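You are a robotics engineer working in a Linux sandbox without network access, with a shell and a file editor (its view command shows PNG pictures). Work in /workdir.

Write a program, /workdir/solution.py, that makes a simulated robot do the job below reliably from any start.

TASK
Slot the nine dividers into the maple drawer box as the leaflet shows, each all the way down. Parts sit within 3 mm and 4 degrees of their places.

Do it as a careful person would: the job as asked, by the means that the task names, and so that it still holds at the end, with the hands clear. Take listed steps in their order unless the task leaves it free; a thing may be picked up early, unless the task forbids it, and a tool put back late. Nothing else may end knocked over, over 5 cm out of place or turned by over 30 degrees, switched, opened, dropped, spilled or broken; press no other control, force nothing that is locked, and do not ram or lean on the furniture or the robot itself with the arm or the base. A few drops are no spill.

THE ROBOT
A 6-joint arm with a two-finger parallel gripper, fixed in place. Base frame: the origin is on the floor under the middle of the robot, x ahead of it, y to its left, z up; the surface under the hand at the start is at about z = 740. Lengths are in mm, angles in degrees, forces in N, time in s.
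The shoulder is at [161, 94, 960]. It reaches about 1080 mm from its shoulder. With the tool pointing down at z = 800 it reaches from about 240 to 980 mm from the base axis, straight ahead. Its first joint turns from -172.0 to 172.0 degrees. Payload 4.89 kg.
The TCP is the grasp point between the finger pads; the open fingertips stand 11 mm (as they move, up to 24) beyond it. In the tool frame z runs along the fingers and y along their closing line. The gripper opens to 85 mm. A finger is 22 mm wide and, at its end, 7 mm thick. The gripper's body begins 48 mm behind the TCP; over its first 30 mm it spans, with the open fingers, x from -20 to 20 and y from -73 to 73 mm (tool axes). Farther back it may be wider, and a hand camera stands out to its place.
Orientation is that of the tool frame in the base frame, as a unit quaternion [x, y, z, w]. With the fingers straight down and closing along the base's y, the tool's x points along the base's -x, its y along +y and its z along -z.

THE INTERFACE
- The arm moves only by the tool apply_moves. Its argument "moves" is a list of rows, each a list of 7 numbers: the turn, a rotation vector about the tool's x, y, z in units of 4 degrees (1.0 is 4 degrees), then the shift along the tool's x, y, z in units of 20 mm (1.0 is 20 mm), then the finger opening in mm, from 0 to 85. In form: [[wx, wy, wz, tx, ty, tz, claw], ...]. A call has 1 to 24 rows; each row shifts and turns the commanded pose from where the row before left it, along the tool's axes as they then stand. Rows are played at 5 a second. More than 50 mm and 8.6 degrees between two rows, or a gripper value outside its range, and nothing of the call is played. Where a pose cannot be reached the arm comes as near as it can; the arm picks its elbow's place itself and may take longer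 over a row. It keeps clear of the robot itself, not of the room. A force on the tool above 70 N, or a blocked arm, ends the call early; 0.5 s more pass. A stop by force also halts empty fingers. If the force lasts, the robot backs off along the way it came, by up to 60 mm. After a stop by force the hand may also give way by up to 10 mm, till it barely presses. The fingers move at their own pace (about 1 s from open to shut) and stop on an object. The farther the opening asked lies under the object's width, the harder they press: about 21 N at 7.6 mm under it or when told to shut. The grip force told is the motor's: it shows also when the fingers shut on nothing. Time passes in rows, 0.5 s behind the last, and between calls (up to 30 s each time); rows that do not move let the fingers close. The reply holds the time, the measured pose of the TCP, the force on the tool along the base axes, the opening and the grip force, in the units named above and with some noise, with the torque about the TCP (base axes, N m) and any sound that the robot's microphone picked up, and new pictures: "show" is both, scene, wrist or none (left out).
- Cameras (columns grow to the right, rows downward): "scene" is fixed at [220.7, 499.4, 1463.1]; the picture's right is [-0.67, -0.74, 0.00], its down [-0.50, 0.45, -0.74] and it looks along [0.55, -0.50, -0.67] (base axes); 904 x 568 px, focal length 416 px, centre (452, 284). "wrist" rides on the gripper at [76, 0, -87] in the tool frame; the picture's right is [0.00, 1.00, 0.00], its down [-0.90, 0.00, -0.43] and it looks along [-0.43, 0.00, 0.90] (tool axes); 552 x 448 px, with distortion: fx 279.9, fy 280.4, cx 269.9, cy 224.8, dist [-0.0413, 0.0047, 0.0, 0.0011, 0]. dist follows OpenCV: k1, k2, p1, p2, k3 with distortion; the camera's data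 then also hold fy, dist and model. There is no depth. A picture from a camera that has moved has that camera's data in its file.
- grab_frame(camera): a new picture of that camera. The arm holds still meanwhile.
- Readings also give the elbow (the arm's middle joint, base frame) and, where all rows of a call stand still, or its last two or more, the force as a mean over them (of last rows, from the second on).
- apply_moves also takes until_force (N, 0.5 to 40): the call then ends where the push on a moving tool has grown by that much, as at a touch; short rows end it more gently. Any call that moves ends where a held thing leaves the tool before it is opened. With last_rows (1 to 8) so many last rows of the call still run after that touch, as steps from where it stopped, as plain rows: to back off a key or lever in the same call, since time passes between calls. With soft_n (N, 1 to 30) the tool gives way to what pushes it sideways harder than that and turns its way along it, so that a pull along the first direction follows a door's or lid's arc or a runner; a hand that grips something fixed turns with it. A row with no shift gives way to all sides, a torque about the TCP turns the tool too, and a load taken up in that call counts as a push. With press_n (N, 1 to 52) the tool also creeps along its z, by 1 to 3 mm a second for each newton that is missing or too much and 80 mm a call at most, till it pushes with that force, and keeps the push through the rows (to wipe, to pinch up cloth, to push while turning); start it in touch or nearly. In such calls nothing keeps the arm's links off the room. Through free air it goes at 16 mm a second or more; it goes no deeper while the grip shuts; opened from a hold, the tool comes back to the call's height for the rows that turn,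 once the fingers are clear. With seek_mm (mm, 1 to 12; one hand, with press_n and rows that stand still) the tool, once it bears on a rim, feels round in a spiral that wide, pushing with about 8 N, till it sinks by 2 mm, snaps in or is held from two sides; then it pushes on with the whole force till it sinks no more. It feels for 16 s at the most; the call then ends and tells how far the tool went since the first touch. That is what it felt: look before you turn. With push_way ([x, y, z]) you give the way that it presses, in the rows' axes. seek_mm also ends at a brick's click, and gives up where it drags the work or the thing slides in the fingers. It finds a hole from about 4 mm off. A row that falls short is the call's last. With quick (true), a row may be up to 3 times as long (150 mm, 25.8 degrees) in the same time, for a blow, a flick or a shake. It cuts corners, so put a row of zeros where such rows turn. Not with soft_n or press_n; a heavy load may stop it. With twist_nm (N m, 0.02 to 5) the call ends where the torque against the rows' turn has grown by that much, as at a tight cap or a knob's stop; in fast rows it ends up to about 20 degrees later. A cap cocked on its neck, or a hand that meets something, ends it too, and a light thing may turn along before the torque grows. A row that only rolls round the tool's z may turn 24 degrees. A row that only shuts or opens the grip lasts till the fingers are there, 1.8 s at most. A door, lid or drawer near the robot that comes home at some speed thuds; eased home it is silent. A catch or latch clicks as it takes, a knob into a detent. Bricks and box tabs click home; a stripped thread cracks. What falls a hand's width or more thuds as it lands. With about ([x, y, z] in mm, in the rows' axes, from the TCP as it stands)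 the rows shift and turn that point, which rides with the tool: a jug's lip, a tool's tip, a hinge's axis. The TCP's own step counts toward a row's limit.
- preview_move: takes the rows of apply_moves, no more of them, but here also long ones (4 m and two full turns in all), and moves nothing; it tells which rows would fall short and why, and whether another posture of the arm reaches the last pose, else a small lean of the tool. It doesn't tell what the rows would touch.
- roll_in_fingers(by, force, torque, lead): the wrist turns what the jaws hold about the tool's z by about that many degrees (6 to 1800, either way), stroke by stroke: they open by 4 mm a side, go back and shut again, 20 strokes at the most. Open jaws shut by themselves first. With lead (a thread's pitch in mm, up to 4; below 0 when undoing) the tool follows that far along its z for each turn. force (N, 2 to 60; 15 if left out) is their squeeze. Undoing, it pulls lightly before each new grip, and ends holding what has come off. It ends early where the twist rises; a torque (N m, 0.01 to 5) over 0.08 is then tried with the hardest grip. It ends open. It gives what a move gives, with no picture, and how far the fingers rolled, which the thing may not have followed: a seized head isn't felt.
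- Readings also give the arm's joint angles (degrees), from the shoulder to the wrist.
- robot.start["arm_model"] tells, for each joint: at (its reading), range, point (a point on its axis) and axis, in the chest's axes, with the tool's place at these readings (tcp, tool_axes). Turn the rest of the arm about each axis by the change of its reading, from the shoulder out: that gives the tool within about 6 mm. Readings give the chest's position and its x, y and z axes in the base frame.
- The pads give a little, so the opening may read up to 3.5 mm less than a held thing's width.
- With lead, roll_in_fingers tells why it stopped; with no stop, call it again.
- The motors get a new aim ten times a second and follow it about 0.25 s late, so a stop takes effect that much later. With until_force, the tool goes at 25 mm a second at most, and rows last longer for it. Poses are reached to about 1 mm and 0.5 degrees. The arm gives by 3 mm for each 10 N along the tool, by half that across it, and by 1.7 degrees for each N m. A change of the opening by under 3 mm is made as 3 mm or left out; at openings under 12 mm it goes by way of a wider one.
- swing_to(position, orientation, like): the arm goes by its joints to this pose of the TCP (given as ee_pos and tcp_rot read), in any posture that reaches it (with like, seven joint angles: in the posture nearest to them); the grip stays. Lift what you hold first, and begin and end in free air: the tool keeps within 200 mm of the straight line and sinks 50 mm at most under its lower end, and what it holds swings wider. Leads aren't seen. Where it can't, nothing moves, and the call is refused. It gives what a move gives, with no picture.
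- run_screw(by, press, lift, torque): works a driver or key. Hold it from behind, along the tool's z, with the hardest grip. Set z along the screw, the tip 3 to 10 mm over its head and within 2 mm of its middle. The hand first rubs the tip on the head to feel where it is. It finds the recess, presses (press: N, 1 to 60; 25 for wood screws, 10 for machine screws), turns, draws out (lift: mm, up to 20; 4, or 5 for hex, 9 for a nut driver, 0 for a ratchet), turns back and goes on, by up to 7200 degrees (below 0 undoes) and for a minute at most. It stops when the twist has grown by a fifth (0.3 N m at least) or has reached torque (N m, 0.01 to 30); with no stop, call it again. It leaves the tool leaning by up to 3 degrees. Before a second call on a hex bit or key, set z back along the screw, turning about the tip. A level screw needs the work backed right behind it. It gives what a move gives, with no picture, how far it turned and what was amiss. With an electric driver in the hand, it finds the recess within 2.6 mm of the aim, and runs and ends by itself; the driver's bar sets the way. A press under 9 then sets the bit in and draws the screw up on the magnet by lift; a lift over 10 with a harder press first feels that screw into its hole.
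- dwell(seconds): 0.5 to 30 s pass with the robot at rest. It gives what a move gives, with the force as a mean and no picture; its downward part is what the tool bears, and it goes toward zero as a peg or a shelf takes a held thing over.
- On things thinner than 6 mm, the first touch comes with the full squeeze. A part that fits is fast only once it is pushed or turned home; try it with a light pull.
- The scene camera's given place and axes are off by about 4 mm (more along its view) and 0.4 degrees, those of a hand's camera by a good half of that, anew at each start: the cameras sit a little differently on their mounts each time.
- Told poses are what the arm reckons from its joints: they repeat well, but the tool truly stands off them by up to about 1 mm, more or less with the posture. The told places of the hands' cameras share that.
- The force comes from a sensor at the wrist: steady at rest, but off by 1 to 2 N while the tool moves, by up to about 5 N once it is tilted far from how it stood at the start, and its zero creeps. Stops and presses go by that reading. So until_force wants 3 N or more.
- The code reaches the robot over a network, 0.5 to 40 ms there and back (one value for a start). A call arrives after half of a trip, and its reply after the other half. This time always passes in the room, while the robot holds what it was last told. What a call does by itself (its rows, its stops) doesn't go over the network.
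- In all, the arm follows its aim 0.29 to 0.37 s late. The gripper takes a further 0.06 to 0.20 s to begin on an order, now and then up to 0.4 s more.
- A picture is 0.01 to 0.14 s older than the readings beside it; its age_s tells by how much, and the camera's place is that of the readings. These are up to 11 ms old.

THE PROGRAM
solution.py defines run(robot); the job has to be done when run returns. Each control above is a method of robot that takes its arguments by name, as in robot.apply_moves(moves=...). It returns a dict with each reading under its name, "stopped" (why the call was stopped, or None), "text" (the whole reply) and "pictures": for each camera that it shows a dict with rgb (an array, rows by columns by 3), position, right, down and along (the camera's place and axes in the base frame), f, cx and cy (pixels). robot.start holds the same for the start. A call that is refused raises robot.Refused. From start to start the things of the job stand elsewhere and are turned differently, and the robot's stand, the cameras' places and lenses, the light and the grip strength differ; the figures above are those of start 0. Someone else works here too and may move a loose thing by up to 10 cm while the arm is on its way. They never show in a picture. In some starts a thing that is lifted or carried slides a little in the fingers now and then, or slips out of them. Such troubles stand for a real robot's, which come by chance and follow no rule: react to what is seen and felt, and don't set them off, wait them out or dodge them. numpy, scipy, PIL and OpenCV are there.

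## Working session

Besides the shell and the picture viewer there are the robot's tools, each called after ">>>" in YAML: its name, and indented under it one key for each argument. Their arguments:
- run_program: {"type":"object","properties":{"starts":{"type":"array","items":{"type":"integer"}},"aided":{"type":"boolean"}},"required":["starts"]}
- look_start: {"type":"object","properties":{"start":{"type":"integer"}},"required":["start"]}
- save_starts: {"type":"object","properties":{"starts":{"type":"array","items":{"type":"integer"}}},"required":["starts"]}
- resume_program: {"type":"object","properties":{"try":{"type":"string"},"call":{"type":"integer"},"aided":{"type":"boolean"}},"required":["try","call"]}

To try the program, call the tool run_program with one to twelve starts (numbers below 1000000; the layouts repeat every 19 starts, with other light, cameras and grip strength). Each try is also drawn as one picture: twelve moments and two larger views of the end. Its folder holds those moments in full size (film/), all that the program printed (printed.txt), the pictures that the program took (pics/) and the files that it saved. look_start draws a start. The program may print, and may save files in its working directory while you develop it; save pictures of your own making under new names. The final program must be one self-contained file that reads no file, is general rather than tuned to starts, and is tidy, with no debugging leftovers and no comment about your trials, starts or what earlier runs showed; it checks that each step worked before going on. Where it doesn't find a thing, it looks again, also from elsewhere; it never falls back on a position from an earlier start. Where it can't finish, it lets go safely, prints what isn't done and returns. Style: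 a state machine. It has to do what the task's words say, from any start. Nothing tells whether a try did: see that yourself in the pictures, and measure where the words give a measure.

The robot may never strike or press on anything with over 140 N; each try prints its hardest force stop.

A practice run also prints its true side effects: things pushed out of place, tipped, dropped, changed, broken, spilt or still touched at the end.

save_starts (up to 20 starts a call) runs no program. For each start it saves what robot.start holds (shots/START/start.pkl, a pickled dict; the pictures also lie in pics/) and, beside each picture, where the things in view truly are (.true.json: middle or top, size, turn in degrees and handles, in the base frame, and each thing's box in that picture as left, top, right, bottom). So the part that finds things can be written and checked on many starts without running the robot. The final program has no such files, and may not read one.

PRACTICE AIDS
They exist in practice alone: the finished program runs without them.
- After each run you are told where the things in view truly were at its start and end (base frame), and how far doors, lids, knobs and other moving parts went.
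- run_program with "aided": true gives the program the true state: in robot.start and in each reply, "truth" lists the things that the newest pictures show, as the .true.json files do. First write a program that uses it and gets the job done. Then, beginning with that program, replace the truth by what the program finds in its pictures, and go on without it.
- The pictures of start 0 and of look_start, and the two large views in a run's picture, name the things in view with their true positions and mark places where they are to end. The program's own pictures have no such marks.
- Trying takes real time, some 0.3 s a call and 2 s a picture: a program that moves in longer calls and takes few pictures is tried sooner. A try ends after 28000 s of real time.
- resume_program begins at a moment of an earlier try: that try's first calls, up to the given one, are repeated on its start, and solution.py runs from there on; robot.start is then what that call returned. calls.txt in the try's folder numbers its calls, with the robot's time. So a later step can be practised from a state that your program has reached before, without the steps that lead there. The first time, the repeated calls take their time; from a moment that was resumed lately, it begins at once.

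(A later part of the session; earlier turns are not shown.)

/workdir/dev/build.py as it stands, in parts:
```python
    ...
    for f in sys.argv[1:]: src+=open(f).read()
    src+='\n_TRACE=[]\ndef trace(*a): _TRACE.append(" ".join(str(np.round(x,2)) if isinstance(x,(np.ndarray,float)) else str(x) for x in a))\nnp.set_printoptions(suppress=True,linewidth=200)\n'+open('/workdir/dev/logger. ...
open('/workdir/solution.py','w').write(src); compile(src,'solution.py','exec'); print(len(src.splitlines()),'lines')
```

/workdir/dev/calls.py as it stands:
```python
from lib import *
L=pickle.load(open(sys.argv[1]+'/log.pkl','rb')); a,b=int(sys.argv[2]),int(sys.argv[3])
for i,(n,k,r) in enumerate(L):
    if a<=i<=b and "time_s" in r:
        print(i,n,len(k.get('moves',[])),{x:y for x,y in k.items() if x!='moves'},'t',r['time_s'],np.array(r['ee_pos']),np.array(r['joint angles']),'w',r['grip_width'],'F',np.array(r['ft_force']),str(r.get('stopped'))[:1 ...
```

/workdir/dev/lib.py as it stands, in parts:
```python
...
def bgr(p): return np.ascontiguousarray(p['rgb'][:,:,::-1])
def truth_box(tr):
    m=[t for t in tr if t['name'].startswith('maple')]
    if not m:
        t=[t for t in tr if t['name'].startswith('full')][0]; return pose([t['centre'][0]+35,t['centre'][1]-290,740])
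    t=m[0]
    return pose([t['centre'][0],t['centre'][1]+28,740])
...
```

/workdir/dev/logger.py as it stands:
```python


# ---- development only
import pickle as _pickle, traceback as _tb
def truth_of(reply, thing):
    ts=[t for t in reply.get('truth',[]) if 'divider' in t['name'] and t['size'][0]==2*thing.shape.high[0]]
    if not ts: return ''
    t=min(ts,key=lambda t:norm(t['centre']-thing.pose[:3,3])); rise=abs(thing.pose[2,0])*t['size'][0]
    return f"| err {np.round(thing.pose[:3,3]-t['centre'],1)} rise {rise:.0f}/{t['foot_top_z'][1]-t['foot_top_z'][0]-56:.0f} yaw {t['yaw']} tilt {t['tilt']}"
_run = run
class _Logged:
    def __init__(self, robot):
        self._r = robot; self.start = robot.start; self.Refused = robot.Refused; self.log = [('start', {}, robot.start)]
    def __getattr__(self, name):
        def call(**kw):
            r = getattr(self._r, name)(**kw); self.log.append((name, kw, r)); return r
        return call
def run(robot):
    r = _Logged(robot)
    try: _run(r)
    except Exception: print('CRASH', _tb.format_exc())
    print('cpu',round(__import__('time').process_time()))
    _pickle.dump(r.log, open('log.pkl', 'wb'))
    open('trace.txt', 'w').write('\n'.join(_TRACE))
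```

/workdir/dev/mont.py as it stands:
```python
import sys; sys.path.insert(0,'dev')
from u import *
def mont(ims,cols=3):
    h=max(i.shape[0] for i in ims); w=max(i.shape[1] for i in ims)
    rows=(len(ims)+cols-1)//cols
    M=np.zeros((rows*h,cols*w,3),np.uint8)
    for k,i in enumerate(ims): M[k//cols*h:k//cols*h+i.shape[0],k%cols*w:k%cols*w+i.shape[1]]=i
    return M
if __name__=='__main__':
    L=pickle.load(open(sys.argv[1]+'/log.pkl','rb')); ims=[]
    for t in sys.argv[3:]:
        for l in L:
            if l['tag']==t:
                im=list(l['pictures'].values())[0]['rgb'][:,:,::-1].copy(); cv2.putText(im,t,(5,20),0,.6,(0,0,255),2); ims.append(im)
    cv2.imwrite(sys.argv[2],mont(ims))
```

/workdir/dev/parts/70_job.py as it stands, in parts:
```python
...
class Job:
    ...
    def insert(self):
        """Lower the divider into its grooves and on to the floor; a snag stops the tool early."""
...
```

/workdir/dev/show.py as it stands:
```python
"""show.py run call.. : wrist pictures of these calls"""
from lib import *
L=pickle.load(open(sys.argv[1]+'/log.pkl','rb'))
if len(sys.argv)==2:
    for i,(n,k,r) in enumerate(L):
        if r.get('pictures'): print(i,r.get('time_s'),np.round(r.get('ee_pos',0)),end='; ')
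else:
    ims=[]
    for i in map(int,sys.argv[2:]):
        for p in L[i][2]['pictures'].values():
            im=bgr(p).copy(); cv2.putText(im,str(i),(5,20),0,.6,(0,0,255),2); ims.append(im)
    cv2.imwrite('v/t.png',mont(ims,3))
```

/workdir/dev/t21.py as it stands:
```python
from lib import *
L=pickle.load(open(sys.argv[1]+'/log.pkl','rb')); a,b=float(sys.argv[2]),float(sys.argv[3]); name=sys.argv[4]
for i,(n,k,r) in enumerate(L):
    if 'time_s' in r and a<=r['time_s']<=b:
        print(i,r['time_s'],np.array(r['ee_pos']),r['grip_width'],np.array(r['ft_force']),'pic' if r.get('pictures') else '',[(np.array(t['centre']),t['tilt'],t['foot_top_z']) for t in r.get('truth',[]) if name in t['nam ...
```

>>> run_program:
  starts: [201,202,203,204,205,206,207,208,209,210,211,212]
  aided: true

```text
start 201: the simulator could not run this start; take another

start 202: the program did not end by itself; ended at 152 s after 53 calls; force stops 0; side effects: none; picture: runs/016_start202/film.png
truly, at the start (base frame, mm): long divider middle [562.0, 160.0, 773.0], turned -90.0 degrees; long divider middle [526.0, 160.0, 773.0], turned 90.0 degrees; full cross divider middle [700.0, 450.0, 773.0], turned 0.0 degrees; medium cross divider middle [700.0, 500.0, 773.0], turned 0.0 degrees; medium cross divider middle [700.0, 550.0, 773.0], turned 0.0 degrees; short cross divider middle [630.0, -195.0, 773.0], turned 0.0 degrees; short cross divider middle [630.0, -250.0, 773.0], turned 0.0 degrees; short cross divider middle [780.0, -195.0, 773.0], turned 0.0 degrees; short cross divider middle [780.0, -250.0, 773.0], turned 0.0 degrees; maple drawer box middle [735.0, 132.0, 789.0], turned -90.0 degrees
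truly, at the end (base frame, mm): long divider middle [693.0, 160.0, 780.0], turned -90.0 degrees; long divider middle [529.0, 160.0, 773.0], turned 90.0 degrees; full cross divider middle [700.0, 450.0, 773.0], turned 0.0 degrees; medium cross divider middle [700.0, 500.0, 773.0], turned 0.0 degrees; medium cross divider middle [700.0, 550.0, 773.0], turned 0.0 degrees; short cross divider middle [630.0, -195.0, 773.0], turned 0.0 degrees; short cross divider middle [630.0, -250.0, 773.0], turned 0.0 degrees; short cross divider middle [780.0, -195.0, 773.0], turned 0.0 degrees; short cross divider middle [780.0, -250.0, 773.0], turned 0.0 degrees; maple drawer box middle [735.0, 132.0, 789.0], turned -90.0 degrees; leaflet middle [1092.0, 25.0, 873.0], turned -96.0 degrees
drops {1: ('lift', 0.96), 2: ('carry', 0.65), 7: ('align', 0.24)}
LOST 1 SEAT 103.7 [-209.    9.  165.] None 0.0

start 203: the program did not end by itself; ended at 364 s after 110 calls; force stops 0; side effects: none; picture: runs/016_start203/film.png
truly, at the start (base frame, mm): long divider middle [512.0, 110.0, 773.0], turned -90.0 degrees; long divider middle [476.0, 110.0, 773.0], turned 90.0 degrees; full cross divider middle [650.0, 400.0, 773.0], turned 0.0 degrees; medium cross divider middle [650.0, 450.0, 773.0], turned 0.0 degrees; medium cross divider middle [650.0, 500.0, 773.0], turned 0.0 degrees; short cross divider middle [580.0, -245.0, 773.0], turned 0.0 degrees; short cross divider middle [580.0, -300.0, 773.0], turned 0.0 degrees; short cross divider middle [730.0, -245.0, 773.0], turned 0.0 degrees; short cross divider middle [730.0, -300.0, 773.0], turned 0.0 degrees
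truly, at the end (base frame, mm): long divider middle [644.0, 110.0, 780.0], turned -90.0 degrees; long divider middle [728.0, 110.0, 780.0], turned -90.0 degrees; full cross divider middle [672.0, 282.0, 812.0], turned -2.0 degrees; medium cross divider middle [650.0, 450.0, 773.0], turned 0.0 degrees; medium cross divider middle [650.0, 500.0, 773.0], turned 0.0 degrees; short cross divider middle [580.0, -245.0, 773.0], turned 0.0 degrees; short cross divider middle [580.0, -300.0, 773.0], turned 0.0 degrees; short cross divider middle [730.0, -245.0, 773.0], turned 0.0 degrees; short cross divider middle [730.0, -300.0, 773.0], turned 0.0 degrees; maple drawer box middle [685.0, 82.0, 789.0], turned -90.0 degrees; leaflet middle [1043.0, 78.0, 873.0], turned -93.0 degrees
drops {1: ('carry', 0.5), 2: ('carry', 0.38), 3: ('carry', 0.5), 7: ('carry', 0.88)}
LOST 1 SEAT 113.6 [-52.  -1. 166.] None 0.0
LOST 2 SEAT 225.3 [-75. 144. 140.] None 0.0

start 204: the program ran to its end; ended at 986 s after 280 calls; force stops 0; side effects: none; picture: runs/016_start204/film.png
truly, at the start (base frame, mm): long divider middle [562.0, 60.0, 773.0], turned -90.0 degrees; long divider middle [526.0, 60.0, 773.0], turned 90.0 degrees; full cross divider middle [700.0, 350.0, 773.0], turned 0.0 degrees; medium cross divider middle [700.0, 400.0, 773.0], turned 0.0 degrees; medium cross divider middle [700.0, 450.0, 773.0], turned 0.0 degrees; short cross divider middle [630.0, -295.0, 773.0], turned 0.0 degrees; short cross divider middle [630.0, -350.0, 773.0], turned 0.0 degrees; short cross divider middle [780.0, -295.0, 773.0], turned 0.0 degrees; short cross divider middle [780.0, -350.0, 773.0], turned 0.0 degrees; maple drawer box middle [735.0, 32.0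, 789.0], turned -90.0 degrees
truly, at the end (base frame, mm): long divider middle [694.0, 60.0, 780.0], turned -90.0 degrees; long divider middle [778.0, 60.0, 780.0], turned -90.0 degrees; full cross divider middle [735.0, 205.0, 780.0], turned 0.0 degrees; medium cross divider middle [770.0, -85.0, 780.0], turned 180.0 degrees; medium cross divider middle [701.0, 120.0, 780.0], turned 0.0 degrees; short cross divider middle [812.0, -10.0, 780.0], turned -180.0 degrees; short cross divider middle [812.0, 72.0, 780.0], turned 180.0 degrees; short cross divider middle [658.0, -52.0, 780.0], turned 0.0 degrees; short cross divider middle [659.0, 29.0, 780.0], turned 0.0 degrees; maple drawer box middle [735.0, 32.0, 789.0], turned -90.0 degrees; leaflet middle [1058.0, 168.0, 873.0], turned -98.0 degrees
drops {0: ('align', 0.73), 8: ('lift', 0.23)}
LET FALL at align 0
LOST 1 SEAT 186.1 [-209.    9.  165.] stopped in row 5: the held thi 0.0
LOST 1 SEAT 282.2 [-209.    9.  165.] stopped in row 6: the held thi 0.0
LOST 6 SEAT 601.3 [  44. -355.  164.] stopped in row 5: the held thi 0.0
LOST 7 SEAT 705.7 [-105. -410.  166.] stopped in row 6: the held thi 0.0
LOST 8 SEAT 864.7 [-105. -356.  165.] None 0.0
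All nine dividers are seated.
cpu 195

start 205: the simulator could not run this start; take another

start 206: the program did not end by itself; ended at 156 s after 46 calls; force stops 0; side effects: none; picture: runs/016_start206/film.png
truly, at the start (base frame, mm): long divider middle [512.0, 110.0, 773.0], turned -90.0 degrees; long divider middle [476.0, 110.0, 773.0], turned 90.0 degrees; full cross divider middle [650.0, 400.0, 773.0], turned 0.0 degrees; medium cross divider middle [650.0, 450.0, 773.0], turned 0.0 degrees; medium cross divider middle [650.0, 500.0, 773.0], turned 0.0 degrees; short cross divider middle [580.0, -245.0, 773.0], turned 0.0 degrees; short cross divider middle [580.0, -300.0, 773.0], turned 0.0 degrees; short cross divider middle [730.0, -245.0, 773.0], turned 0.0 degrees; short cross divider middle [730.0, -300.0, 773.0], turned 0.0 degrees; maple drawer box middle [685.0, 82.0, 789.0], turned -90.0 degrees
truly, at the end (base frame, mm): long divider middle [644.0, 109.0, 780.0], turned -90.0 degrees; long divider middle [476.0, 110.0, 773.0], turned 90.0 degrees; full cross divider middle [650.0, 400.0, 773.0], turned 0.0 degrees; medium cross divider middle [650.0, 450.0, 773.0], turned 0.0 degrees; medium cross divider middle [650.0, 500.0, 773.0], turned 0.0 degrees; short cross divider middle [580.0, -245.0, 773.0], turned 0.0 degrees; short cross divider middle [580.0, -300.0, 773.0], turned 0.0 degrees; short cross divider middle [730.0, -245.0, 773.0], turned 0.0 degrees; short cross divider middle [730.0, -300.0, 773.0], turned 0.0 degrees; maple drawer box middle [685.0, 82.0, 789.0], turned -90.0 degrees; leaflet middle [1040.0, -2.0, 873.0], turned -87.0 degrees
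drops {0: ('align', 0.66), 3: ('carry', 0.53), 6: ('align', 0.39)}
LET FALL at align 0

start 207: the program ran to its end; ended at 1220 s after 363 calls; force stops 0; side effects: none; picture: runs/016_start207/film.png
truly, at the start (base frame, mm): long divider middle [712.0, 60.0, 773.0], turned -90.0 degrees; long divider middle [676.0, 60.0, 773.0], turned 90.0 degrees; full cross divider middle [850.0, 350.0, 773.0], turned 0.0 degrees; medium cross divider middle [850.0, 400.0, 773.0], turned 0.0 degrees; medium cross divider middle [850.0, 450.0, 773.0], turned 0.0 degrees; short cross divider middle [780.0, -295.0, 773.0], turned 0.0 degrees; short cross divider middle [780.0, -350.0, 773.0], turned 0.0 degrees; short cross divider middle [930.0, -295.0, 773.0], turned 0.0 degrees; short cross divider middle [930.0, -350.0, 773.0], turned 0.0 degrees
truly, at the end (base frame, mm): long divider middle [843.0, 60.0, 780.0], turned -90.0 degrees; long divider middle [927.0, 59.0, 780.0], turned -90.0 degrees; full cross divider middle [885.0, 204.0, 780.0], turned 0.0 degrees; medium cross divider middle [852.0, 398.0, 773.0], turned 0.0 degrees; medium cross divider middle [851.0, 120.0, 780.0], turned 0.0 degrees; short cross divider middle [780.0, -295.0, 773.0], turned 0.0 degrees; short cross divider middle [780.0, -350.0, 773.0], turned 0.0 degrees; short cross divider middle [930.0, -295.0, 773.0], turned 0.0 degrees; short cross divider middle [930.0, -350.0, 773.0], turned 0.0 degrees; maple drawer box middle [885.0, 32.0, 789.0], turned -90.0 degrees
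drops {3: ('carry', 0.91), 7: ('align', 0.54), 8: ('carry', 0.28)}
SNAG 1 50.5
LOST 3 SEAT 238.3 [-76.  60. 141.] None 0.0
SNAG 3 57.6
SNAG 3 58.0
SNAG 3 57.6
SNAG 3 56.2
TAKE BACK 3
SNAG 3 57.4
SNAG 3 56.9
SNAG 3 58.3
SNAG 3 57.1
TAKE BACK 3
SNAG 3 56.9
SNAG 3 57.1
SNAG 3 57.5
SNAG 3 57.7
TAKE BACK 3
SNAG 3 57.3
SNAG 3 57.2
SNAG 3 57.5
SNAG 3 57.5
TAKE BACK 3
TAKE BACK 3
Not done: not seated are medium, medium, short, short, short, short.
cpu 273

start 208: the program ran to its end; ended at 981 s after 253 calls; force stops 0; side effects: none; picture: runs/016_start208/film.png
truly, at the start (base frame, mm): long divider middle [712.0, 160.0, 773.0], turned -90.0 degrees; long divider middle [676.0, 160.0, 773.0], turned 90.0 degrees; full cross divider middle [850.0, 450.0, 773.0], turned 0.0 degrees; medium cross divider middle [850.0, 500.0, 773.0], turned 0.0 degrees; medium cross divider middle [850.0, 550.0, 773.0], turned 0.0 degrees; short cross divider middle [780.0, -195.0, 773.0], turned 0.0 degrees; short cross divider middle [780.0, -250.0, 773.0], turned 0.0 degrees; short cross divider middle [930.0, -195.0, 773.0], turned 0.0 degrees; short cross divider middle [930.0, -250.0, 773.0], turned 0.0 degrees
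truly, at the end (base frame, mm): long divider middle [839.0, 158.0, 786.0], turned -88.0 degrees; long divider middle [923.0, 161.0, 785.0], turned -88.0 degrees; full cross divider middle [877.0, 304.0, 788.0], turned 2.0 degrees; medium cross divider middle [850.0, 500.0, 773.0], turned 0.0 degrees; medium cross divider middle [677.0, 155.0, 768.0], turned -90.0 degrees; short cross divider middle [780.0, -195.0, 773.0], turned 0.0 degrees; short cross divider middle [780.0, -250.0, 773.0], turned 0.0 degrees; short cross divider middle [930.0, -195.0, 773.0], turned 0.0 degrees; short cross divider middle [930.0, -250.0, 773.0], turned 0.0 degrees; maple drawer box middle [882.0, 132.0, 794.0], turned -88.0 degrees; leaflet middle [1267.0, 204.0, 873.0], turned -86.0 degrees
drops {0: ('carry', 0.55), 2: ('carry', 0.68), 3: ('carry', 0.42), 4: ('carry', 0.26)}
LOST 0 SEAT 81.5 [-43.   1. 165.] None 0.0
LAY 0 first long [-28.  -0.  76.  71.  71.  68.] 
STAND 0 first long [ -50. -246.  101.   90.   -0.    0.] scoop
LOST 2 SEAT 402.1 [-77. 144. 141.] None 0.0
LOST 3 SEAT 594.3 [-65. 129. 142.] None 0.0
STAND 3 medium [-32. 177.  87.  32.   7.  -0.] 
TAKE BACK 3
Not done: not seated are first long, second long, medium, medium, short, short, short, short.
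cpu 314

start 209: the program ran to its end; ended at 1660 s after 442 calls; force stops 0; side effects: none; picture: runs/016_start209/film.png
truly, at the start (base frame, mm): long divider middle [562.0, 110.0, 773.0], turned -90.0 degrees; long divider middle [526.0, 110.0, 773.0], turned 90.0 degrees; full cross divider middle [700.0, 400.0, 773.0], turned 0.0 degrees; medium cross divider middle [700.0, 450.0, 773.0], turned 0.0 degrees; medium cross divider middle [700.0, 500.0, 773.0], turned 0.0 degrees; short cross divider middle [630.0, -245.0, 773.0], turned 0.0 degrees; short cross divider middle [630.0, -300.0, 773.0], turned 0.0 degrees; short cross divider middle [780.0, -245.0, 773.0], turned 0.0 degrees; short cross divider middle [780.0, -300.0, 773.0], turned 0.0 degrees
truly, at the end (base frame, mm): long divider middle [694.0, 110.0, 780.0], turned -90.0 degrees; long divider middle [777.0, 110.0, 780.0], turned -90.0 degrees; full cross divider middle [735.0, 255.0, 780.0], turned 0.0 degrees; medium cross divider middle [770.0, -35.0, 780.0], turned -180.0 degrees; medium cross divider middle [701.0, 170.0, 780.0], turned 0.0 degrees; short cross divider middle [812.0, 122.0, 780.0], turned 180.0 degrees; short cross divider middle [660.0, -3.0, 780.0], turned 0.0 degrees; short cross divider middle [659.0, 79.0, 780.0], turned 0.0 degrees
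drops {0: ('carry', 0.46), 2: ('lift', 0.72), 4: ('carry', 0.62), 6: ('carry', 0.48)}
LOST 0 SEAT 82.1 [-42.  -4. 165.] None 0.0
LAY 0 first long [-53.  -1.  77.  72.  72.  67.] 
STAND 0 first long [ -50. -246.  101.   90.    0.    0.] scoop
SNAG 1 50.2
LOST 2 SEAT 462.0 [-111.  290.  141.] None 0.0
LOST 4 SEAT 670.3 [ -3. -32. 141.] None 0.0
LAY 4 medium [ 36.  18.  73. -28.  90. -99.] 
STAND 4 medium [ -50. -246.  101.   -0. -127.  127.] scoop
LOST 6 SEAT 944.7 [ -57. -150.  166.] None 0.0
Not done: not seated are short.
cpu 360

start 210: the program ran to its end; ended at 526 s after 186 calls; force stops 0; side effects: none; picture: runs/016_start210/film.png
truly, at the start (base frame, mm): long divider middle [662.0, 10.0, 773.0], turned -90.0 degrees; long divider middle [626.0, 10.0, 773.0], turned 90.0 degrees; full cross divider middle [800.0, 300.0, 773.0], turned 0.0 degrees; medium cross divider middle [800.0, 350.0, 773.0], turned 0.0 degrees; medium cross divider middle [800.0, 400.0, 773.0], turned 0.0 degrees; short cross divider middle [730.0, -345.0, 773.0], turned 0.0 degrees; short cross divider middle [730.0, -400.0, 773.0], turned 0.0 degrees; short cross divider middle [880.0, -345.0, 773.0], turned 0.0 degrees; short cross divider middle [880.0, -400.0, 773.0], turned 0.0 degrees
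truly, at the end (base frame, mm): long divider middle [793.0, 10.0, 780.0], turned -90.0 degrees; long divider middle [877.0, 10.0, 780.0], turned -90.0 degrees; full cross divider middle [835.0, 155.0, 780.0], turned 0.0 degrees; medium cross divider middle [869.0, -135.0, 780.0], turned 180.0 degrees; medium cross divider middle [801.0, 70.0, 780.0], turned 0.0 degrees; short cross divider middle [912.0, -60.0, 780.0], turned 180.0 degrees; short cross divider middle [911.0, 22.0, 780.0], turned -180.0 degrees; short cross divider middle [759.0, -102.0, 780.0], turned 0.0 degrees; short cross divider middle [758.0, -20.0, 780.0], turned 0.0 degrees; maple drawer box middle [835.0, -18.0, 789.0], turned -90.0 degrees; leaflet middle [1164.0, -61.0, 873.0], turned -94.0 degrees
drops {0: ('carry', 0.72), 3: ('align', 0.77)}
LOST 0 SEAT 80.9 [-42.  -7. 165.] None 0.0
LET FALL at align 3
All nine dividers are seated.
cpu 88

start 211: the program ran to its end; ended at 1529 s after 449 calls; force stops 0; side effects: none; picture: runs/016_start211/film.png
truly, at the start (base frame, mm): long divider middle [612.0, 160.0, 773.0], turned -90.0 degrees; long divider middle [576.0, 160.0, 773.0], turned 90.0 degrees; full cross divider middle [750.0, 450.0, 773.0], turned 0.0 degrees; medium cross divider middle [750.0, 500.0, 773.0], turned 0.0 degrees; medium cross divider middle [750.0, 550.0, 773.0], turned 0.0 degrees; short cross divider middle [680.0, -195.0, 773.0], turned 0.0 degrees; short cross divider middle [680.0, -250.0, 773.0], turned 0.0 degrees; short cross divider middle [830.0, -195.0, 773.0], turned 0.0 degrees; short cross divider middle [830.0, -250.0, 773.0], turned 0.0 degrees
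truly, at the end (base frame, mm): long divider middle [744.0, 160.0, 780.0], turned -90.0 degrees; long divider middle [828.0, 160.0, 780.0], turned -90.0 degrees; full cross divider middle [787.0, 305.0, 780.0], turned 0.0 degrees; medium cross divider middle [819.0, 15.0, 780.0], turned 180.0 degrees; medium cross divider middle [752.0, 221.0, 780.0], turned 0.0 degrees; short cross divider middle [862.0, 171.0, 780.0], turned 180.0 degrees; short cross divider middle [787.0, 115.0, 755.0], turned -102.0 degrees; short cross divider middle [708.0, 47.0, 780.0], turned 0.0 degrees; short cross divider middle [710.0, 130.0, 780.0], turned 0.0 degrees; maple drawer box middle [786.0, 132.0, 789.0], turned -90.0 degrees; leaflet middle [1102.0, 170.0, 873.0], turned -104.0 degrees
drops {0: ('carry', 0.74), 1: ('align', 0.46), 4: ('carry', 0.38), 7: ('carry', 0.62)}
LOST 0 SEAT 126.0 [-42.  -0. 165.] None 0.0
LAY 0 first long [-16.   0.  77.  73.  73.  67.] 
STAND 0 first long [ -50. -246.  101.   90.    0.   -0.] scoop
LET FALL at align 1
SNAG 2 55.8
SNAG 2 57.9
SNAG 2 52.1
SNAG 2 52.7
TAKE BACK 2
SNAG 2 56.2
SNAG 2 56.7
SNAG 2 57.1
SNAG 3 31.3
SNAG 3 24.7
SNAG 3 20.7
TAKE BACK 3
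LOST 4 SEAT 868.4 [  0. 117. 141.] None 0.0
LAY 4 medium [-37. 182.  73.  81. -48. -51.] 
STAND 4 medium [ -50. -246.  101.   90.   -0.    0.] scoop
LOST 7 SEAT 1249.4 [ 33. -87. 164.] None 0.0
Not done: not seated are short.
cpu 360

start 212: the simulator could not run this start; take another
```

```bash
cd /workdir; free -m; cat /sys/fs/cgroup/memory.max /sys/fs/cgroup/memory.peak /sys/fs/cgroup/memory.events 2>/dev/null; dmesg 2>/dev/null | tail -5; for s in 202 203 206; do ls runs/016_start$s; cat runs/016_start$s/printed.txt; tail -2 runs/016_start$s/calls.txt | cut -c1-200; done; df -h /workdir | tail -1; du -sh runs
```

```text
               total        used        free      shared  buff/cache   available
Mem:            3984         328        3334          13         552        3655
Swap:              0           0           0
calls.txt
film
film.png
pics
printed.txt
solution.py
drops {1: ('lift', 0.96), 2: ('carry', 0.65), 7: ('align', 0.24)}
LOST 1 SEAT 103.7 [-209.    9.  165.] None 0.0
52 148.4 s apply_moves
53 151.5 s apply_moves
calls.txt
film
film.png
pics
printed.txt
solution.py
drops {1: ('carry', 0.5), 2: ('carry', 0.38), 3: ('carry', 0.5), 7: ('carry', 0.88)}
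LOST 1 SEAT 113.6 [-52.  -1. 166.] None 0.0
LOST 2 SEAT 225.3 [-75. 144. 140.] None 0.0
109 361.1 s apply_moves
110 364.1 s apply_moves
calls.txt
film
film.png
pics
printed.txt
solution.py
drops {0: ('align', 0.66), 3: ('carry', 0.53), 6: ('align', 0.39)}
LET FALL at align 0
45 153.2 s apply_moves
46 156.2 s apply_moves
/dev/vda        252G  6.9G   75G   9% /
5.2G	runs
```

```bash
cd /workdir && python3 - <<'E'
p='dev/logger.py'; s=open(p).read()
s=s.replace("self.log = [('start', {}, robot.start)]","self.file = open('log.pkl', 'wb'); _pickle.dump(('start', {}, robot.start), self.file)")
s=s.replace("self.log.append((name, kw, r)); return r","_pickle.dump((name, kw, r), self.file); return r")
s=s.replace("    _pickle.dump(r.log, open('log.pkl', 'wb'))\n","    r.file.close()\n")
s=s.replace("print('cpu',round(__import__('time').process_time()))","print('cpu',round(__import__('time').process_time()),'MB',__import__('resource').getrusage(0).ru_maxrss//1024)")
open(p,'w').write(s)
p='dev/lib.py'; s=open(p).read()
s+='''
def load(run):
    f=open((run if run.startswith('runs') else 'runs/'+run)+'/log.pkl','rb'); L=[]
    while True:
        try: x=pickle.load(f)
        except EOFError: return L
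        if isinstance(x,list): return x
        L.append(x)
'''
open(p,'w').write(s)
import glob
for p in ['dev/show.py','dev/calls.py','dev/t21.py']:
    s=open(p).read().replace("pickle.load(open(sys.argv[1]+'/log.pkl','rb'))","load(sys.argv[1])"); open(p,'w').write(s)
E
rm -f runs/00*/log.pkl.bak; grep -v -E "^(held|drawer \[ ?-?0|misses|at pick|borne|==|in |grasp|locate|released|down)" runs/016_start207/trace.txt | sed -n 14,50p | cut -c1-190
```

```text
   short [-104.91 -410.05   33.46   -0.61   -0.19    0.02] 1.5244384 | err [-0.1 -0.1 -0. ] rise 0/0 yaw 0.0 tilt 0
   short [  45.12 -409.89   33.43   -0.33   -0.09   -0.19] 1.7401311 | err [-0.1  0.  -0. ] rise 0/0 yaw 0.0 tilt 0
   second long [-208.96    0.37   33.42    0.06   -0.06  -89.99] 2.2735014 | err [ 0.1  0.4 -0.1] rise 0/0 yaw 90.0 tilt 0
   medium [-35.14 340.28  33.27   0.7    0.17  -0.09] 1.2165408 | err [ 0.1  0.2 -0.2] rise 1/0 yaw 0.0 tilt 0
   short [  44.98 -354.85   33.47    0.09    0.01    0.05] 1.7752159 | err [-0.2  0.  -0. ] rise 0/0 yaw 0.0 tilt 0
   short [-104.99 -355.4    33.48   -0.87    0.08    0.06] 1.6088495 | err [-0.1 -0.4  0. ] rise 0/0 yaw 0.0 tilt 0
   medium [-35.05 390.48  32.61   0.96   0.18   0.01] 3.428929 | err [ 0.2  0.4 -0.9] rise 1/0 yaw 0.0 tilt 0
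lumps []
plan SEAT first long from [-172.93    0.24   33.67   -0.44   -0.45   90.02] hold [ -3.   0.  18. 180.   0.   0.] to [-42.  -0.  40.  -0.   0.  90.] 118.0 0.0
plan SEAT second long from [-208.96    0.37   33.42    0.06   -0.06  -89.99] hold [ -9.   0.  18.   0. 180.   0.] to [42.  0. 40. -0.  0. 90.] 118.0 0.0
plan SEAT full from [-35.18 290.13  33.29   0.15   0.25  -0.01] hold [-78.   0.  18.   0. 180.   0.] to [  0. 145.  40.   0.   0.   0.] 94.0 0.0
plan SEAT medium from [-35.05 390.48  32.61   0.96   0.18   0.01] hold [-42.   0.  18.   0. 180.   0.] to [-34.5  60.   40.    0.    0.    0. ] 94.0 0.0
drawer [885.11  59.88 739.82   0.     0.    -0.04] [-0.03  0.34 -0.05 -0.22 -0.01  0.09] 14
seated first long [0.31 0.84 0.5  0.31 0.67 1.3 ] 0.8
seated second long [0.59 0.3  1.23 0.59 0.06 1.47] 0.82
seated full [0.22 0.57 0.22 0.22 0.64 1.14] 0.7
   short [  44.86 -410.03   33.13   -0.14    0.08   -0.27] 1.133882 | err [-0.3 -0.2 -0.1] rise 0/0 yaw 0.0 tilt 0
   medium [-35.25 340.54  33.27   1.28  -0.03  -0.03] 2.7083142 | err [0.1 0.4 0.1] rise 0/0 yaw 0.0 tilt 0
   short [-105.18 -355.46   33.34   -0.89    0.03    0.14] 1.7244959 | err [-0.3 -0.5  0.2] rise 0/0 yaw 0.0 tilt 0
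   short [  44.6  -354.99   33.23    0.01    0.08    0.15] 1.783296 | err [-0.5 -0.1  0.1] rise 0/0 yaw 0.0 tilt 0
   short [-105.1  -409.87   33.42   -0.16   -0.15    0.04] 1.6989194 | err [-0.3  0.1  0.2] rise 0/0 yaw 0.0 tilt 0
lumps [(3389, array([ 272., -142.,   49.])), (1733, array([-85.,  60.,  44.])), (1564, array([-2., 60., 42.]))]
seated first long [0.43 0.8  0.35 0.43 0.81 0.61] 0.8
seated second long [0.57 0.66 0.4  0.57 0.19 1.1 ] 0.84
seated full [0.01 0.67 0.51 0.01 0.33 0.65] 0.74
   short [  44.86 -410.03   33.13   -0.14    0.08   -0.27] 1.133882 | err [-0.3 -0.2 -0.1] rise 0/0 yaw 0.0 tilt 0
   medium [-35.25 340.6   33.34   1.4   -0.06  -0.01] 2.5958505 | err [0.1 0.5 0.2] rise 0/0 yaw 0.0 tilt 0
   short [-105.18 -355.46   33.34   -0.89    0.03    0.14] 1.7244959 | err [-0.3 -0.5  0.2] rise 0/0 yaw 0.0 tilt 0
   short [  44.6  -354.99   33.23    0.01    0.08    0.15] 1.783296 | err [-0.5 -0.1  0.1] rise 0/0 yaw 0.0 tilt 0
   short [-105.1  -409.87   33.42   -0.16   -0.15    0.04] 1.6989194 | err [-0.3  0.1  0.2] rise 0/0 yaw 0.0 tilt 0
lumps [(2890, array([ 350., -507.,   48.])), (1940, array([ 271., -142.,   49.])), (1193, array([-85.,  60.,  45.])), (1104, array([-2., 60., 42.])), (285, array([ 345., -434.,   30.])), (25
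plan SEAT medium from [-35.25 340.6   33.34   1.4   -0.06  -0.01] hold [-42.   0.  18.   0. 180.   0.] to [-34.5  60.   40.    0.    0.   -0. ] 94.0 0.0
drawer [885.    59.9  739.7    0.     0.    -0.04] [ 0.14  0.19  0.09 -0.24 -0.03  0.1 ] 14
seated first long [0.23 0.69 0.66 0.23 0.66 1.  ] 0.82
seated second long [0.72 0.33 1.3  0.72 0.2  1.19] 0.82
seated full [0.17 0.58 0.42 0.17 0.7  0.74] 0.67
   short [  44.58 -355.13   33.34   -0.23    0.06    0.1 ] 1.8439932 | err [-0.7 -0.3  0. ] rise 0/0 yaw 0.0 tilt 0
```

```bash
cd /workdir && n=$(grep -n "plan STAND medium" runs/016_start208/trace.txt | head -1 | cut -d: -f1); sed -n "$((n-14)),$((n+40))p" runs/016_start208/trace.txt | cut -c1-190
```

```text
lumps []
== LOOK_CLOSER 3 675.7
== SURVEY 3 697.4
seated first long [0.58 0.76 0.4  0.58 0.43 0.81] 0.81
seated second long [0.18 0.09 0.68 0.18 0.19 0.59] 0.89
seated full [0.12 0.39 0.47 0.12 0.1  0.49] 0.63
   short [  45.36 -410.94   33.22   -0.3    -0.03   -0.04] 1.5491418 | err [-0.5 -0.  -0.3] rise 0/0 yaw 0.0 tilt 0
   medium [-35.35 339.61  33.63   1.     0.03   0.  ] 3.4339943 | err [-0.1  0.7  0.2] rise 0/0 yaw 0.0 tilt 0
   short [-104.81 -410.97   33.56   -0.3     0.03    0.09] 1.6566043 | err [-0.6  0.2  0.1] rise 0/0 yaw 0.0 tilt 0
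   medium [-31.55 177.08  86.87  32.34   6.68  -0.23] 3.7981718 | err [-0.5  0.1 -0.6] rise 20/14 yaw 2.0 tilt 34
   short [  45.27 -355.85   33.12    0.05    0.06    0.01] 1.8553921 | err [-0.5  0.1 -0.4] rise 0/0 yaw 0.0 tilt 0
   short [-104.82 -356.07   33.39   -0.24    0.17    0.18] 1.6597389 | err [-0.6  0.1 -0.1] rise 0/0 yaw 0.0 tilt 0
lumps []
== PLAN 3 697.4
plan STAND medium from [-31.55 177.08  86.87  32.34   6.68  -0.23] hold [  0.   0.  18.   0. 180.   0.] to [-209.04   -0.92   27.99   -0.     -0.01  -89.93] 94.0 0.0
== LOCATE 3 697.4
locate [-0.12  0.21  0.37  0.36 -0.08  0.  ] 0.73 0.73 -0.01
== GRASP 3 712.5
at pick [-0.09  0.45 -0.3   0.05  0.22  0.18] [ 0.   -1.62  0.09] None
grasp 6.1 [ 0.15 -1.43  0.36]
== CARRY 3 719.3
borne True [855.  326.5 883.1] 6.5 None []
borne True [676.5 160.9 878.5] 6.1 None []
== SET_DOWN 3 725.9
down 4.25 [-0.3 -0.6  1.3] stopped in row 3: the force on the tool 
== RELEASE 3 730.7
== PLAN 3 736.0
plan SEAT medium from [-35.35 339.61  33.63   1.     0.03   0.  ] hold [-48.   0.  18.   0. 180.   0.] to [-34.5  60.   40.   -0.   -0.    0. ] 94.0 0.0
== LOCATE 3 736.0
locate [-0.32  0.1   0.05 -0.28 -0.01  0.09] 0.84 0.93 0.0
== GRASP 3 740.9
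at pick [ 0.92 -0.3  -1.21 -0.31 -0.37 -0.34] [-0.39 -0.31  0.48] None
grasp 6.1 [-0.73 -1.21  1.52]
== CARRY 3 747.9
borne True [800.7 500.2 882.3] 6.1 None []
held [ 0.04  0.3  -0.22 -0.07 -0.08 -0.01] 1.12 6.1 | err [-0.3  0.1  0.6] rise 1/1 yaw 0.0 tilt 1
borne True [801.3 220.3 881.2] 6.1 None []
== ALIGN 3 753.4
held [ 0.13 -0.01 -0.08  0.03 -0.    0.  ] 1.17 6.1 | err [-0.9  0.2  0.4] rise 1/1 yaw 0.0 tilt 1
drawer [-0.27 -0.49 -0.03  0.01 -0.01 -0.01] 0.12
== TAKE_BACK 3 753.4
== SET_DOWN 3 758.5
down -0.2 [-2.03 -1.56  9.6 ] stopped in row 5: the force on the tool 
== RELEASE 3 763.6
== LOOK_ROUND 3 769.1
drawer [880.17 160.71 744.71   0.01   0.     1.32] [ 4.95 -3.27  4.63 -0.64 -0.61 -0.08] 14
== SURVEY 3 818.0
seated first long [1.36 2.13 2.13 1.43 0.76 5.27] 0.74
seated second long [0.67 1.49 2.12 0.73 0.99 4.95] 0.8
seated full [0.85 1.72 1.27 0.85 1.56 0.38] 0.52
   second long [48.62 -0.16 33.91 -6.13 -8.05 90.01] 3.86 | err [ 5.8  0.7 -6.4] rise 9/8 yaw -88.0 tilt 1
   first long [-41.82  -2.35  41.53  -0.13  -1.6   90.35] 3.89 | err [-0.6 -0.6  0.2] rise 7/8 yaw -88.0 tilt 1
   short [  39.7  -357.21   30.21   -1.15   -0.21   -1.47] 1.8275013 | err [-1.9 -0.5  1.9] rise 0/0 yaw 0.0 tilt 0
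   short [-110.96 -407.99   28.9    -2.03    0.01   -1.81] 1.6984422 | err [-1.3  0.3  0.6] rise 0/0 yaw 0.0 tilt 0
   medium [-22.09 340.72  26.34  -0.33  -0.21  -1.43] 3.4146142 | err [ 0.2  0.8 -1.9] rise 1/0 yaw 0.0 tilt 0
```

```bash
cd /workdir && python3 dev/t21.py runs/016_start208 700 752 maple | cut -c1-150; python3 - <<'E'
import sys; sys.path.insert(0,'dev')
from lib import *
L=load('016_start208')
print([(i,r['time_s']) for i,(n,k,r) in enumerate(L) if r.get('pictures') and 675<r.get('time_s',0)<742])
E
```

```text
186 712.5 [860.1 306.1 898.2] 16.0 [-0.5 -1.2  0. ] pic [(array([885., 132., 789.]), 0, [740.0, 838.0])]
187 714.2 [860.1 305.9 876.8] 16.0 [-0.3 -1.4  0.4]  [(array([885., 132., 789.]), 0, [740.0, 838.0])]
188 717.1 [855.5 328.6 842.4] 16.0 [ 0.3 -1.3  0.6]  [(array([885., 132., 789.]), 0, [740.0, 838.0])]
189 719.3 [855.5 328.7 842.4] 6.1 [ 0.  -0.9  0.5]  [(array([885., 132., 789.]), 0, [740.0, 838.0])]
190 721.0 [855.  326.5 883.1] 6.5 [  0.4  -4.  -13.5]  [(array([885., 131., 804.]), 4, [737.0, 871.0])]
191 725.9 [676.5 160.9 878.5] 6.1 [-0.1  0.1  0. ]  [(array([882., 132., 794.]), 1, [739.0, 849.0])]
192 730.7 [676.9 160.8 790.1] 6.1 [-0.3 -0.6  1.3]  [(array([882., 132., 794.]), 1, [739.0, 849.0])]
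193 732.4 [676.9 160.8 790.1] 16.0 [-0.6 -0.1  0.6]  [(array([882., 132., 794.]), 1, [739.0, 849.0])]
194 734.2 [676.4 161.1 832.3] 16.0 [-0.2 -0.2  0.1]  [(array([882., 132., 794.]), 1, [739.0, 849.0])]
195 736.0 [676.5 160.4 879.7] 16.0 [-0.3 -0.1 -0.3]  [(array([882., 132., 794.]), 1, [739.0, 849.0])]
196 740.9 [800.3 499.6 881.5] 16.0 [-0.1 -0.4  0.2] pic [(array([882., 132., 794.]), 1, [739.0, 849.0])]
197 742.8 [800.5 500.3 834. ] 16.0 [-0.2 -0.3  0.2]  [(array([882., 132., 794.]), 1, [739.0, 849.0])]
198 745.8 [800.7 500.2 792.5] 16.0 [-0.4 -0.1  0.7]  [(array([882., 132., 794.]), 1, [739.0, 849.0])]
199 747.9 [800.8 500.2 792.6] 6.1 [-1.2 -1.7  2.5]  [(array([882., 132., 794.]), 1, [739.0, 849.0])]
200 749.8 [800.7 500.2 882.3] 6.1 [-0.5 -0.5 -0.6] pic [(array([882., 132., 794.]), 1, [739.0, 849.0])]
[(181, 675.7), (182, 685.2), (183, 690.0), (184, 692.4), (185, 697.4), (186, 712.5), (196, 740.9)]
```

```bash
cd /workdir && cat > dev/t22.py <<'E'
"""truth of dividers (drawer frame) at the last picture calls"""
from lib import *
L=load(sys.argv[1]); t0=float(sys.argv[2]) if len(sys.argv)>2 else 0; t1=float(sys.argv[3]) if len(sys.argv)>3 else 1e9
seen=set(); B=None
for i,(n,k,r) in enumerate(L):
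    if B is None and any('maple' in t['name'] for t in r.get('truth',[])): B=truth_box(r['truth'])[:3,3]
    if B is not None and t0<=r.get('time_s',-1)<=t1 and r.get('pictures'):
        for t in r['truth']:
            c=(np.array(t['centre'])-B); key=(t['name'],*(c/3).round(),t['tilt']//3)
            if key not in seen and (t['tilt']>2 or c[2] not in (33,40,49)) and 'leaf' not in t['name'] and r['grip_width']<1:
                seen.add(key); print(i,r['time_s'],t['name'],c,'yaw',t['yaw'],'tilt',t['tilt'],np.array(t['foot_top_z'])-740)
E
python3 dev/t22.py 016_start209 940; n=$(grep -n "borne False" runs/016_start209/trace.txt | tail -1 | cut -d: -f1); tail -n +$n runs/016_start209/trace.txt | grep -E "^(lumps|   |== LOOK)" | cut -c1-220 | head -20; echo; grep -n -E "^(plan|drawer \[[0-9]{3}|seated|released|in )" runs/016_start211/trace.txt | cut -c1-150 | head -40
```

```text
267 948.8 short cross divider [   4. -180.   45.] yaw -90.0 tilt 90 [12. 78.]
== LOOK_ROUND 6 946.1
   short [-104.97 -409.8    33.64   -0.44    0.     -0.1 ] 1.5812542 | err [-0.5 -0.5 -0.2] rise 0/0 yaw 0.0 tilt 0
   short [-105.02 -354.71   33.56    0.19    0.18    0.01] 1.7312056 | err [-0.5 -0.4 -0.2] rise 0/0 yaw 0.0 tilt 0
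lumps [(3756, array([   3., -182.,   38.])), (2243, array([275., -54.,  50.])), (378, array([ 336., -476.,   50.]))]
== LOOK_CLOSER 6 994.0
   short [-104.94 -409.83   33.56   -0.48   -0.05   -0.12] 1.5737762 | err [-0.4 -0.5 -0.2] rise 0/0 yaw 0.0 tilt 0
   short [-104.97 -354.66   33.5     0.22    0.24    0.09] 1.7254288 | err [-0.5 -0.3 -0.3] rise 0/0 yaw 0.0 tilt 0
lumps [(12658, array([ 358., -557.,   49.])), (5025, array([   3., -179.,   35.])), (1786, array([276., -53.,  50.])), (203, array([ 272., -196.,  119.]))]
== LOOK_ROUND 8 1148.6
lumps [(3837, array([   4., -182.,   37.])), (2281, array([276., -54.,  49.])), (184, array([ 335., -474.,   48.]))]
== LOOK_CLOSER 8 1195.7
lumps [(12149, array([ 357., -557.,   50.])), (4679, array([   4., -177.,   34.])), (1617, array([276., -52.,  50.])), (159, array([ 273., -197.,  117.]))]
== LOOK_ROUND 8 1383.5
lumps [(3612, array([   3., -181.,   37.])), (2287, array([276., -54.,  49.])), (170, array([ 337., -476.,   46.]))]
== LOOK_CLOSER 8 1453.3
lumps [(12178, array([ 357., -557.,   50.])), (4477, array([   3., -177.,   34.])), (1584, array([276., -52.,  50.])), (165, array([ 272., -198.,  118.]))]

2:drawer [784.58 160.16 739.64   0.     0.     0.  ] [-2.73  2.11 -0.08 -0.06  0.18 -0.18] 14
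27:plan SEAT first long from [-173.     -0.15   33.6    -0.16   -0.13   90.03] hold [  0.   0.  18. 180.   0.   0.] to [-42.   0.  40.   0.  -0.  90.]
39:drawer [784.68 160.2  739.95   0.     0.     0.02] [-2.77  2.57 -0.39 -0.03  0.19 -0.19] 14
64:plan LAY first long from [-15.7    0.12  77.    72.59  72.66  67.08] hold [   0.     16.61    0.      0.    127.28 -127.28] to [ -50. -246.  101.  
77:plan STAND first long from [ -50. -246.  101.   90.    0.   -0.] hold [  0.     0.    27.96   0.   180.     0.  ] to [-173.1    -0.15   33.29   -0.
91:plan SEAT first long from [-173.1    -0.15   33.29   -0.      0.     90.02] hold [  0.   0.  18. 180.   0.   0.] to [-42.  -0.  40.   0.   0.  90.]
109:in -0.11 [-0.95 -0.03  3.33] stopped in row 13: the force on the tool
111:released [-0.45  0.62  0.25  0.04 -0.07 -0.01] [0.92 0.9 ]
113:plan SEAT second long from [-209.11   -0.19   33.58   -0.25    0.1   -90.  ] hold [ -9.   0.  18.   0. 180.   0.] to [42.  0. 40.  0.  0. 90.] 118
129:drawer [784.46 160.31 739.66   0.     0.     0.01] [-2.54  2.05 -0.23 -0.04  0.17 -0.19] 14
131:seated first long [0.75 0.11 0.93 0.75 0.14 0.09] 0.88
142:plan SEAT full from [-35.22 289.59  33.41  -0.76   0.09  -0.02] hold [-78.   0.  18.   0. 180.   0.] to [ -0. 145.  40.  -0.   0.   0.] 94.0 0.0
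163:in 55.77 [-0.3 -0.8 -0.4] stopped in row 4: the force on the tool 
183:in 57.89 [-0.3 -0.9  0. ] stopped in row 4: the force on the tool 
200:in 52.08 [-4.05 -0.87  1.84] stopped in row 5: the force on the tool 
220:in 52.66 [-14.15  -2.79   4.35] stopped in row 5: the force on the tool 
228:drawer [785.31 160.23 739.67   0.     0.    -0.11] [-2.7   2.27 -0.17 -0.05  0.18 -0.17] 14
230:seated first long [0.23 0.18 0.79 0.23 0.03 0.26] 0.88
231:seated second long [0.13 0.4  0.72 0.13 0.6  0.49] 0.94
241:plan SEAT full from [-33.54 290.33  33.28  -0.05   0.01   0.18] hold [-78.   0.  18.   0. 180.   0.] to [  0. 145.  40.  -0.  -0.  -0.] 94.0 0.0
259:in 56.21 [ 0.  -0.7 -0.5] stopped in row 4: the force on the tool 
270:in 56.69 [-0.1 -0.8 -1. ] stopped in row 4: the force on the tool 
281:in 57.07 [ 0.8 -0.9 -0.4] stopped in row 4: the force on the tool 
292:in -1.8 [-3.4  -0.98  1.36] None
294:released [ 0.04 -0.27  0.12 -0.45 -0.01 -0.05] [0.73 0.  ]
296:plan SEAT medium from [-36.46 390.22  32.89   0.68   0.15   0.16] hold [-45.   0.  18.   0. 180.   0.] to [-34.5  60.   40.   -0.   -0.   -0. ] 94
323:in 31.32 [ 0.5 -0.9  1.2] stopped in row 7: the force on the tool 
343:in 24.7 [ 0.3 -0.8  0.6] stopped in row 8: the force on the tool 
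354:in 20.67 [ 0.3 -0.8  0.4] stopped in row 9: the force on the tool 
371:drawer [785.34 160.24 739.95   0.     0.    -0.11] [-2.53  2.34 -0.37 -0.06  0.16 -0.18] 14
373:seated first long [0.26 0.93 0.87 0.26 1.14 0.2 ] 0.87
374:seated second long [0.25 0.25 1.13 0.25 1.05 0.56] 0.94
375:seated full [0.42 0.48 0.38 0.42 0.29 0.84] 0.74
384:plan SEAT medium from [-37.11 390.03  33.08   0.36   0.09   0.02] hold [-45.   0.  18.   0. 180.   0.] to [-34.5  60.   40.    0.    0.   -0. ] 94
404:in -2.69 [ 0.29 -2.57  0.44] None
406:released [ 0.21  0.82  0.34 -0.23 -0.04  0.09] [0.7  0.47]
408:plan SEAT medium from [-36.47 340.12  33.43   0.82  -0.01   0.11] hold [ 45.   0.  18. 180.   0.   0.] to [  34.5 -145.    40.     0.    -0.   180
420:drawer [785.31 160.24 739.64   0.     0.    -0.11] [-2.77  2.2  -0.34 -0.05  0.18 -0.18] 14
422:seated first long [0.26 0.73 0.89 0.26 0.88 0.69] 0.79
423:seated second long [0.3  0.43 0.89 0.29 1.07 0.58] 0.92
```

```bash
cd /workdir && sed -n '142,222p' runs/016_start211/trace.txt | grep -v "^==" | cut -c1-170 | head -56
```

```text
plan SEAT full from [-35.22 289.59  33.41  -0.76   0.09  -0.02] hold [-78.   0.  18.   0. 180.   0.] to [ -0. 145.  40.  -0.   0.   0.] 94.0 0.0
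locate [ 0.08  0.37  0.02  0.22  0.01 -0.05] 0.9 0.5 -0.01
at pick [-0.79  0.08 -0.18 -0.07 -0.1   0.05] [-0.01 -0.5   0.77] None
grasp 6.1 [-0.14 -0.56  1.01]
borne True [671.8 450.4 880.8] 6.1 None []
held [ 0.2   0.64 -0.3   0.03 -0.1   0.03] 1.14 6.1 | err [-1.1  0.8  0.1] rise 1/1 yaw 0.0 tilt 0
borne True [707.1 305.  880.4] 6.1 None []
held [ 0.02  0.03 -0.18  0.03 -0.03  0.01] 1.16 6.1 | err [-0.8  0.5 -0.6] rise 0/1 yaw 0.0 tilt 0
drawer [-0.25 -0.14  0.05  0.01  0.01  0.01] 0.99
misses [ 0.45  0.25 17.78  0.45  0.01 17.36]
held [-4.33  0.08 14.78 -0.09 -8.29 -0.01] 1.08 6.1 | err [-5.2  0.8 14.1] rise 36/1 yaw 0.0 tilt 0
drawer [-0.38 -0.05 -0.16  0.   -0.01  0.01] 0.98
misses [ 0.53  0.17  2.95  2.01  0.12 32.63]
held [ 0.21 -0.05  0.15 -0.04  0.1  -0.03] 1.15 6.1 | err [-2.8  1.2 13.4] rise 1/31 yaw 0.0 tilt 7
drawer [-0.49 -0.07  0.07 -0.   -0.01  0.01] 0.99
misses [0.09 0.35 1.03 0.09 0.43 2.31]
in 55.77 [-0.3 -0.8 -0.4] stopped in row 4: the force on the tool 
borne True [711.5 305.4 868.1] 6.1 None []
held [ 1.13 -0.06 -3.01  0.08  0.41  0.  ] 1.15 6.1 | err [-1.6  1.3  5.9] rise 1/15 yaw 0.0 tilt 3
held [-1.89 -0.04  0.47 -0.02 -0.77 -0.04] 1.11 6.1 | err [-3.5  1.3  6.4] rise 2/15 yaw 0.0 tilt 3
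drawer [-0.41 -0.25  0.13  0.   -0.01  0.01] 0.99
misses [2.92 0.83 6.59 2.93 0.34 8.5 ]
held [-0.89  0.02  2.81 -0.04 -0.96  0.01] 1.13 6.1 | err [-4.4  1.3  8.8] rise 6/15 yaw 0.0 tilt 3
drawer [-0.28 -0.28 -0.11  0.   -0.    0.  ] 0.99
misses [2.42 0.81 2.31 2.48 0.48 8.11]
held [ 1.31  0.08 -2.65  0.03  1.23  0.07] 1.17 6.1 | err [-3.5  1.1  3.4] rise 4/11 yaw 0.0 tilt 3
drawer [-0.46 -0.93 -0.14  0.01  0.   -0.04] 0.99
misses [2.31 0.48 0.48 2.33 0.54 3.28]
held [ 4.5   0.06  3.21  0.02 -1.73  0.03] 1.18 6.1 | err [0.7 1.2 6.9] rise 5/11 yaw 0.0 tilt 2
drawer [-0.55 -0.74 -0.04  0.01 -0.   -0.04] 0.99
misses [3.08 0.17 1.25 3.04 0.46 3.35]
held [ 0.68 -0.04  1.97 -0.02 -1.3  -0.03] 1.17 6.1 | err [2.  1.2 8.9] rise 7/14 yaw 0.0 tilt 3
drawer [-0.61 -0.8  -0.16  0.01 -0.01 -0.02] 0.99
misses [2.53 0.29 1.18 2.44 0.27 5.4 ]
in 57.89 [-0.3 -0.9  0. ] stopped in row 4: the force on the tool 
borne True [710.5 305.2 868. ] 6.1 None []
held [ -3.16   0.06 -11.55   0.     6.65   0.05] 1.22 6.1 | err [-0.9  1.  -1.1] rise 29/28 yaw 0.0 tilt 6
held [ 0.    0.07 -0.07  0.    0.01  0.03] 1.26 6.1 | err [-0.9  1.  -1.2] rise 29/28 yaw 0.0 tilt 6
drawer [-0.52 -0.86 -0.01  0.02  0.   -0.05] 0.99
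misses [ 3.59  0.11 11.58  5.26  0.47 17.32]
held [-3.06 -0.01  7.43 -0.02 -4.74 -0.04] 0.96 6.1 | err [-3.9  1.4  6.6] rise 20/0 yaw 0.0 tilt 0
drawer [-0.42 -0.88 -0.01  0.01 -0.   -0.03] 0.82
misses [ 0.59  0.37  2.29  1.39  0.19 17.68]
held [-0.8  -0.04  2.17 -0.08 -1.12 -0.03] 1.14 6.1 | err [-4.6  1.   8.8] rise 5/20 yaw 0.0 tilt 5
drawer [-0.47 -0.78 -0.13  0.01 -0.   -0.03] 0.97
misses [0.26 0.21 0.43 0.32 0.26 5.6 ]
held [ 0.02 -0.03  0.03 -0.01 -0.01 -0.03] 1.26 6.1 | err [-4.1  1.6  8.9] rise 0/24 yaw 0.0 tilt 6
drawer [-0.66 -0.69 -0.11  0.01 -0.01 -0.04] 0.99
misses [0.24 0.39 0.14 0.24 0.43 0.15]
in 52.08 [-4.05 -0.87  1.84] stopped in row 5: the force on the tool 
borne True [713.3 305.4 873.7] 6.1 None []
held [ 0.04 -0.03  0.09 -0.02 -0.01 -0.03] 1.21 6.1 | err [-4.6  0.8  9. ] rise 2/21 yaw 0.0 tilt 5
held [ 0.   -0.04  0.04 -0.01 -0.01 -0.02] 1.22 6.1 | err [-4.6  0.8  9. ] rise 2/21 yaw 0.0 tilt 5
drawer [-0.32 -0.64  0.23  0.01  0.01 -0.04] 0.97
misses [ 1.94  0.54 13.03  1.95  1.19 14.92]
held [ 1.88  0.06 -2.77  0.03  1.91  0.06] 1.19 6.1 | err [-1.7  1.5  6.2] rise 7/22 yaw 0.0 tilt 5
```

```bash
cd /workdir && cat > dev/t23.py <<'E'
from lib import *
L=load('016_start211')
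idx=[i for i,(n,k,r) in enumerate(L) if r.get('pictures') and abs(r.get('grip_width',0)-6)<1 and abs(r['ee_pos'][1]-305)<3]
print(idx[:6])
ims=[]
for i in idx[:3]:
    im=bgr(L[i][2]['pictures']['wrist'])[40:260,200:340]; ims.append(cv2.resize(im,None,fx=4,fy=4,interpolation=cv2.INTER_CUBIC))
cv2.imwrite('v/t.png',mont(ims,3))
E
python3 dev/t23.py
```

```text
[118, 119, 120, 123, 124, 125]
```

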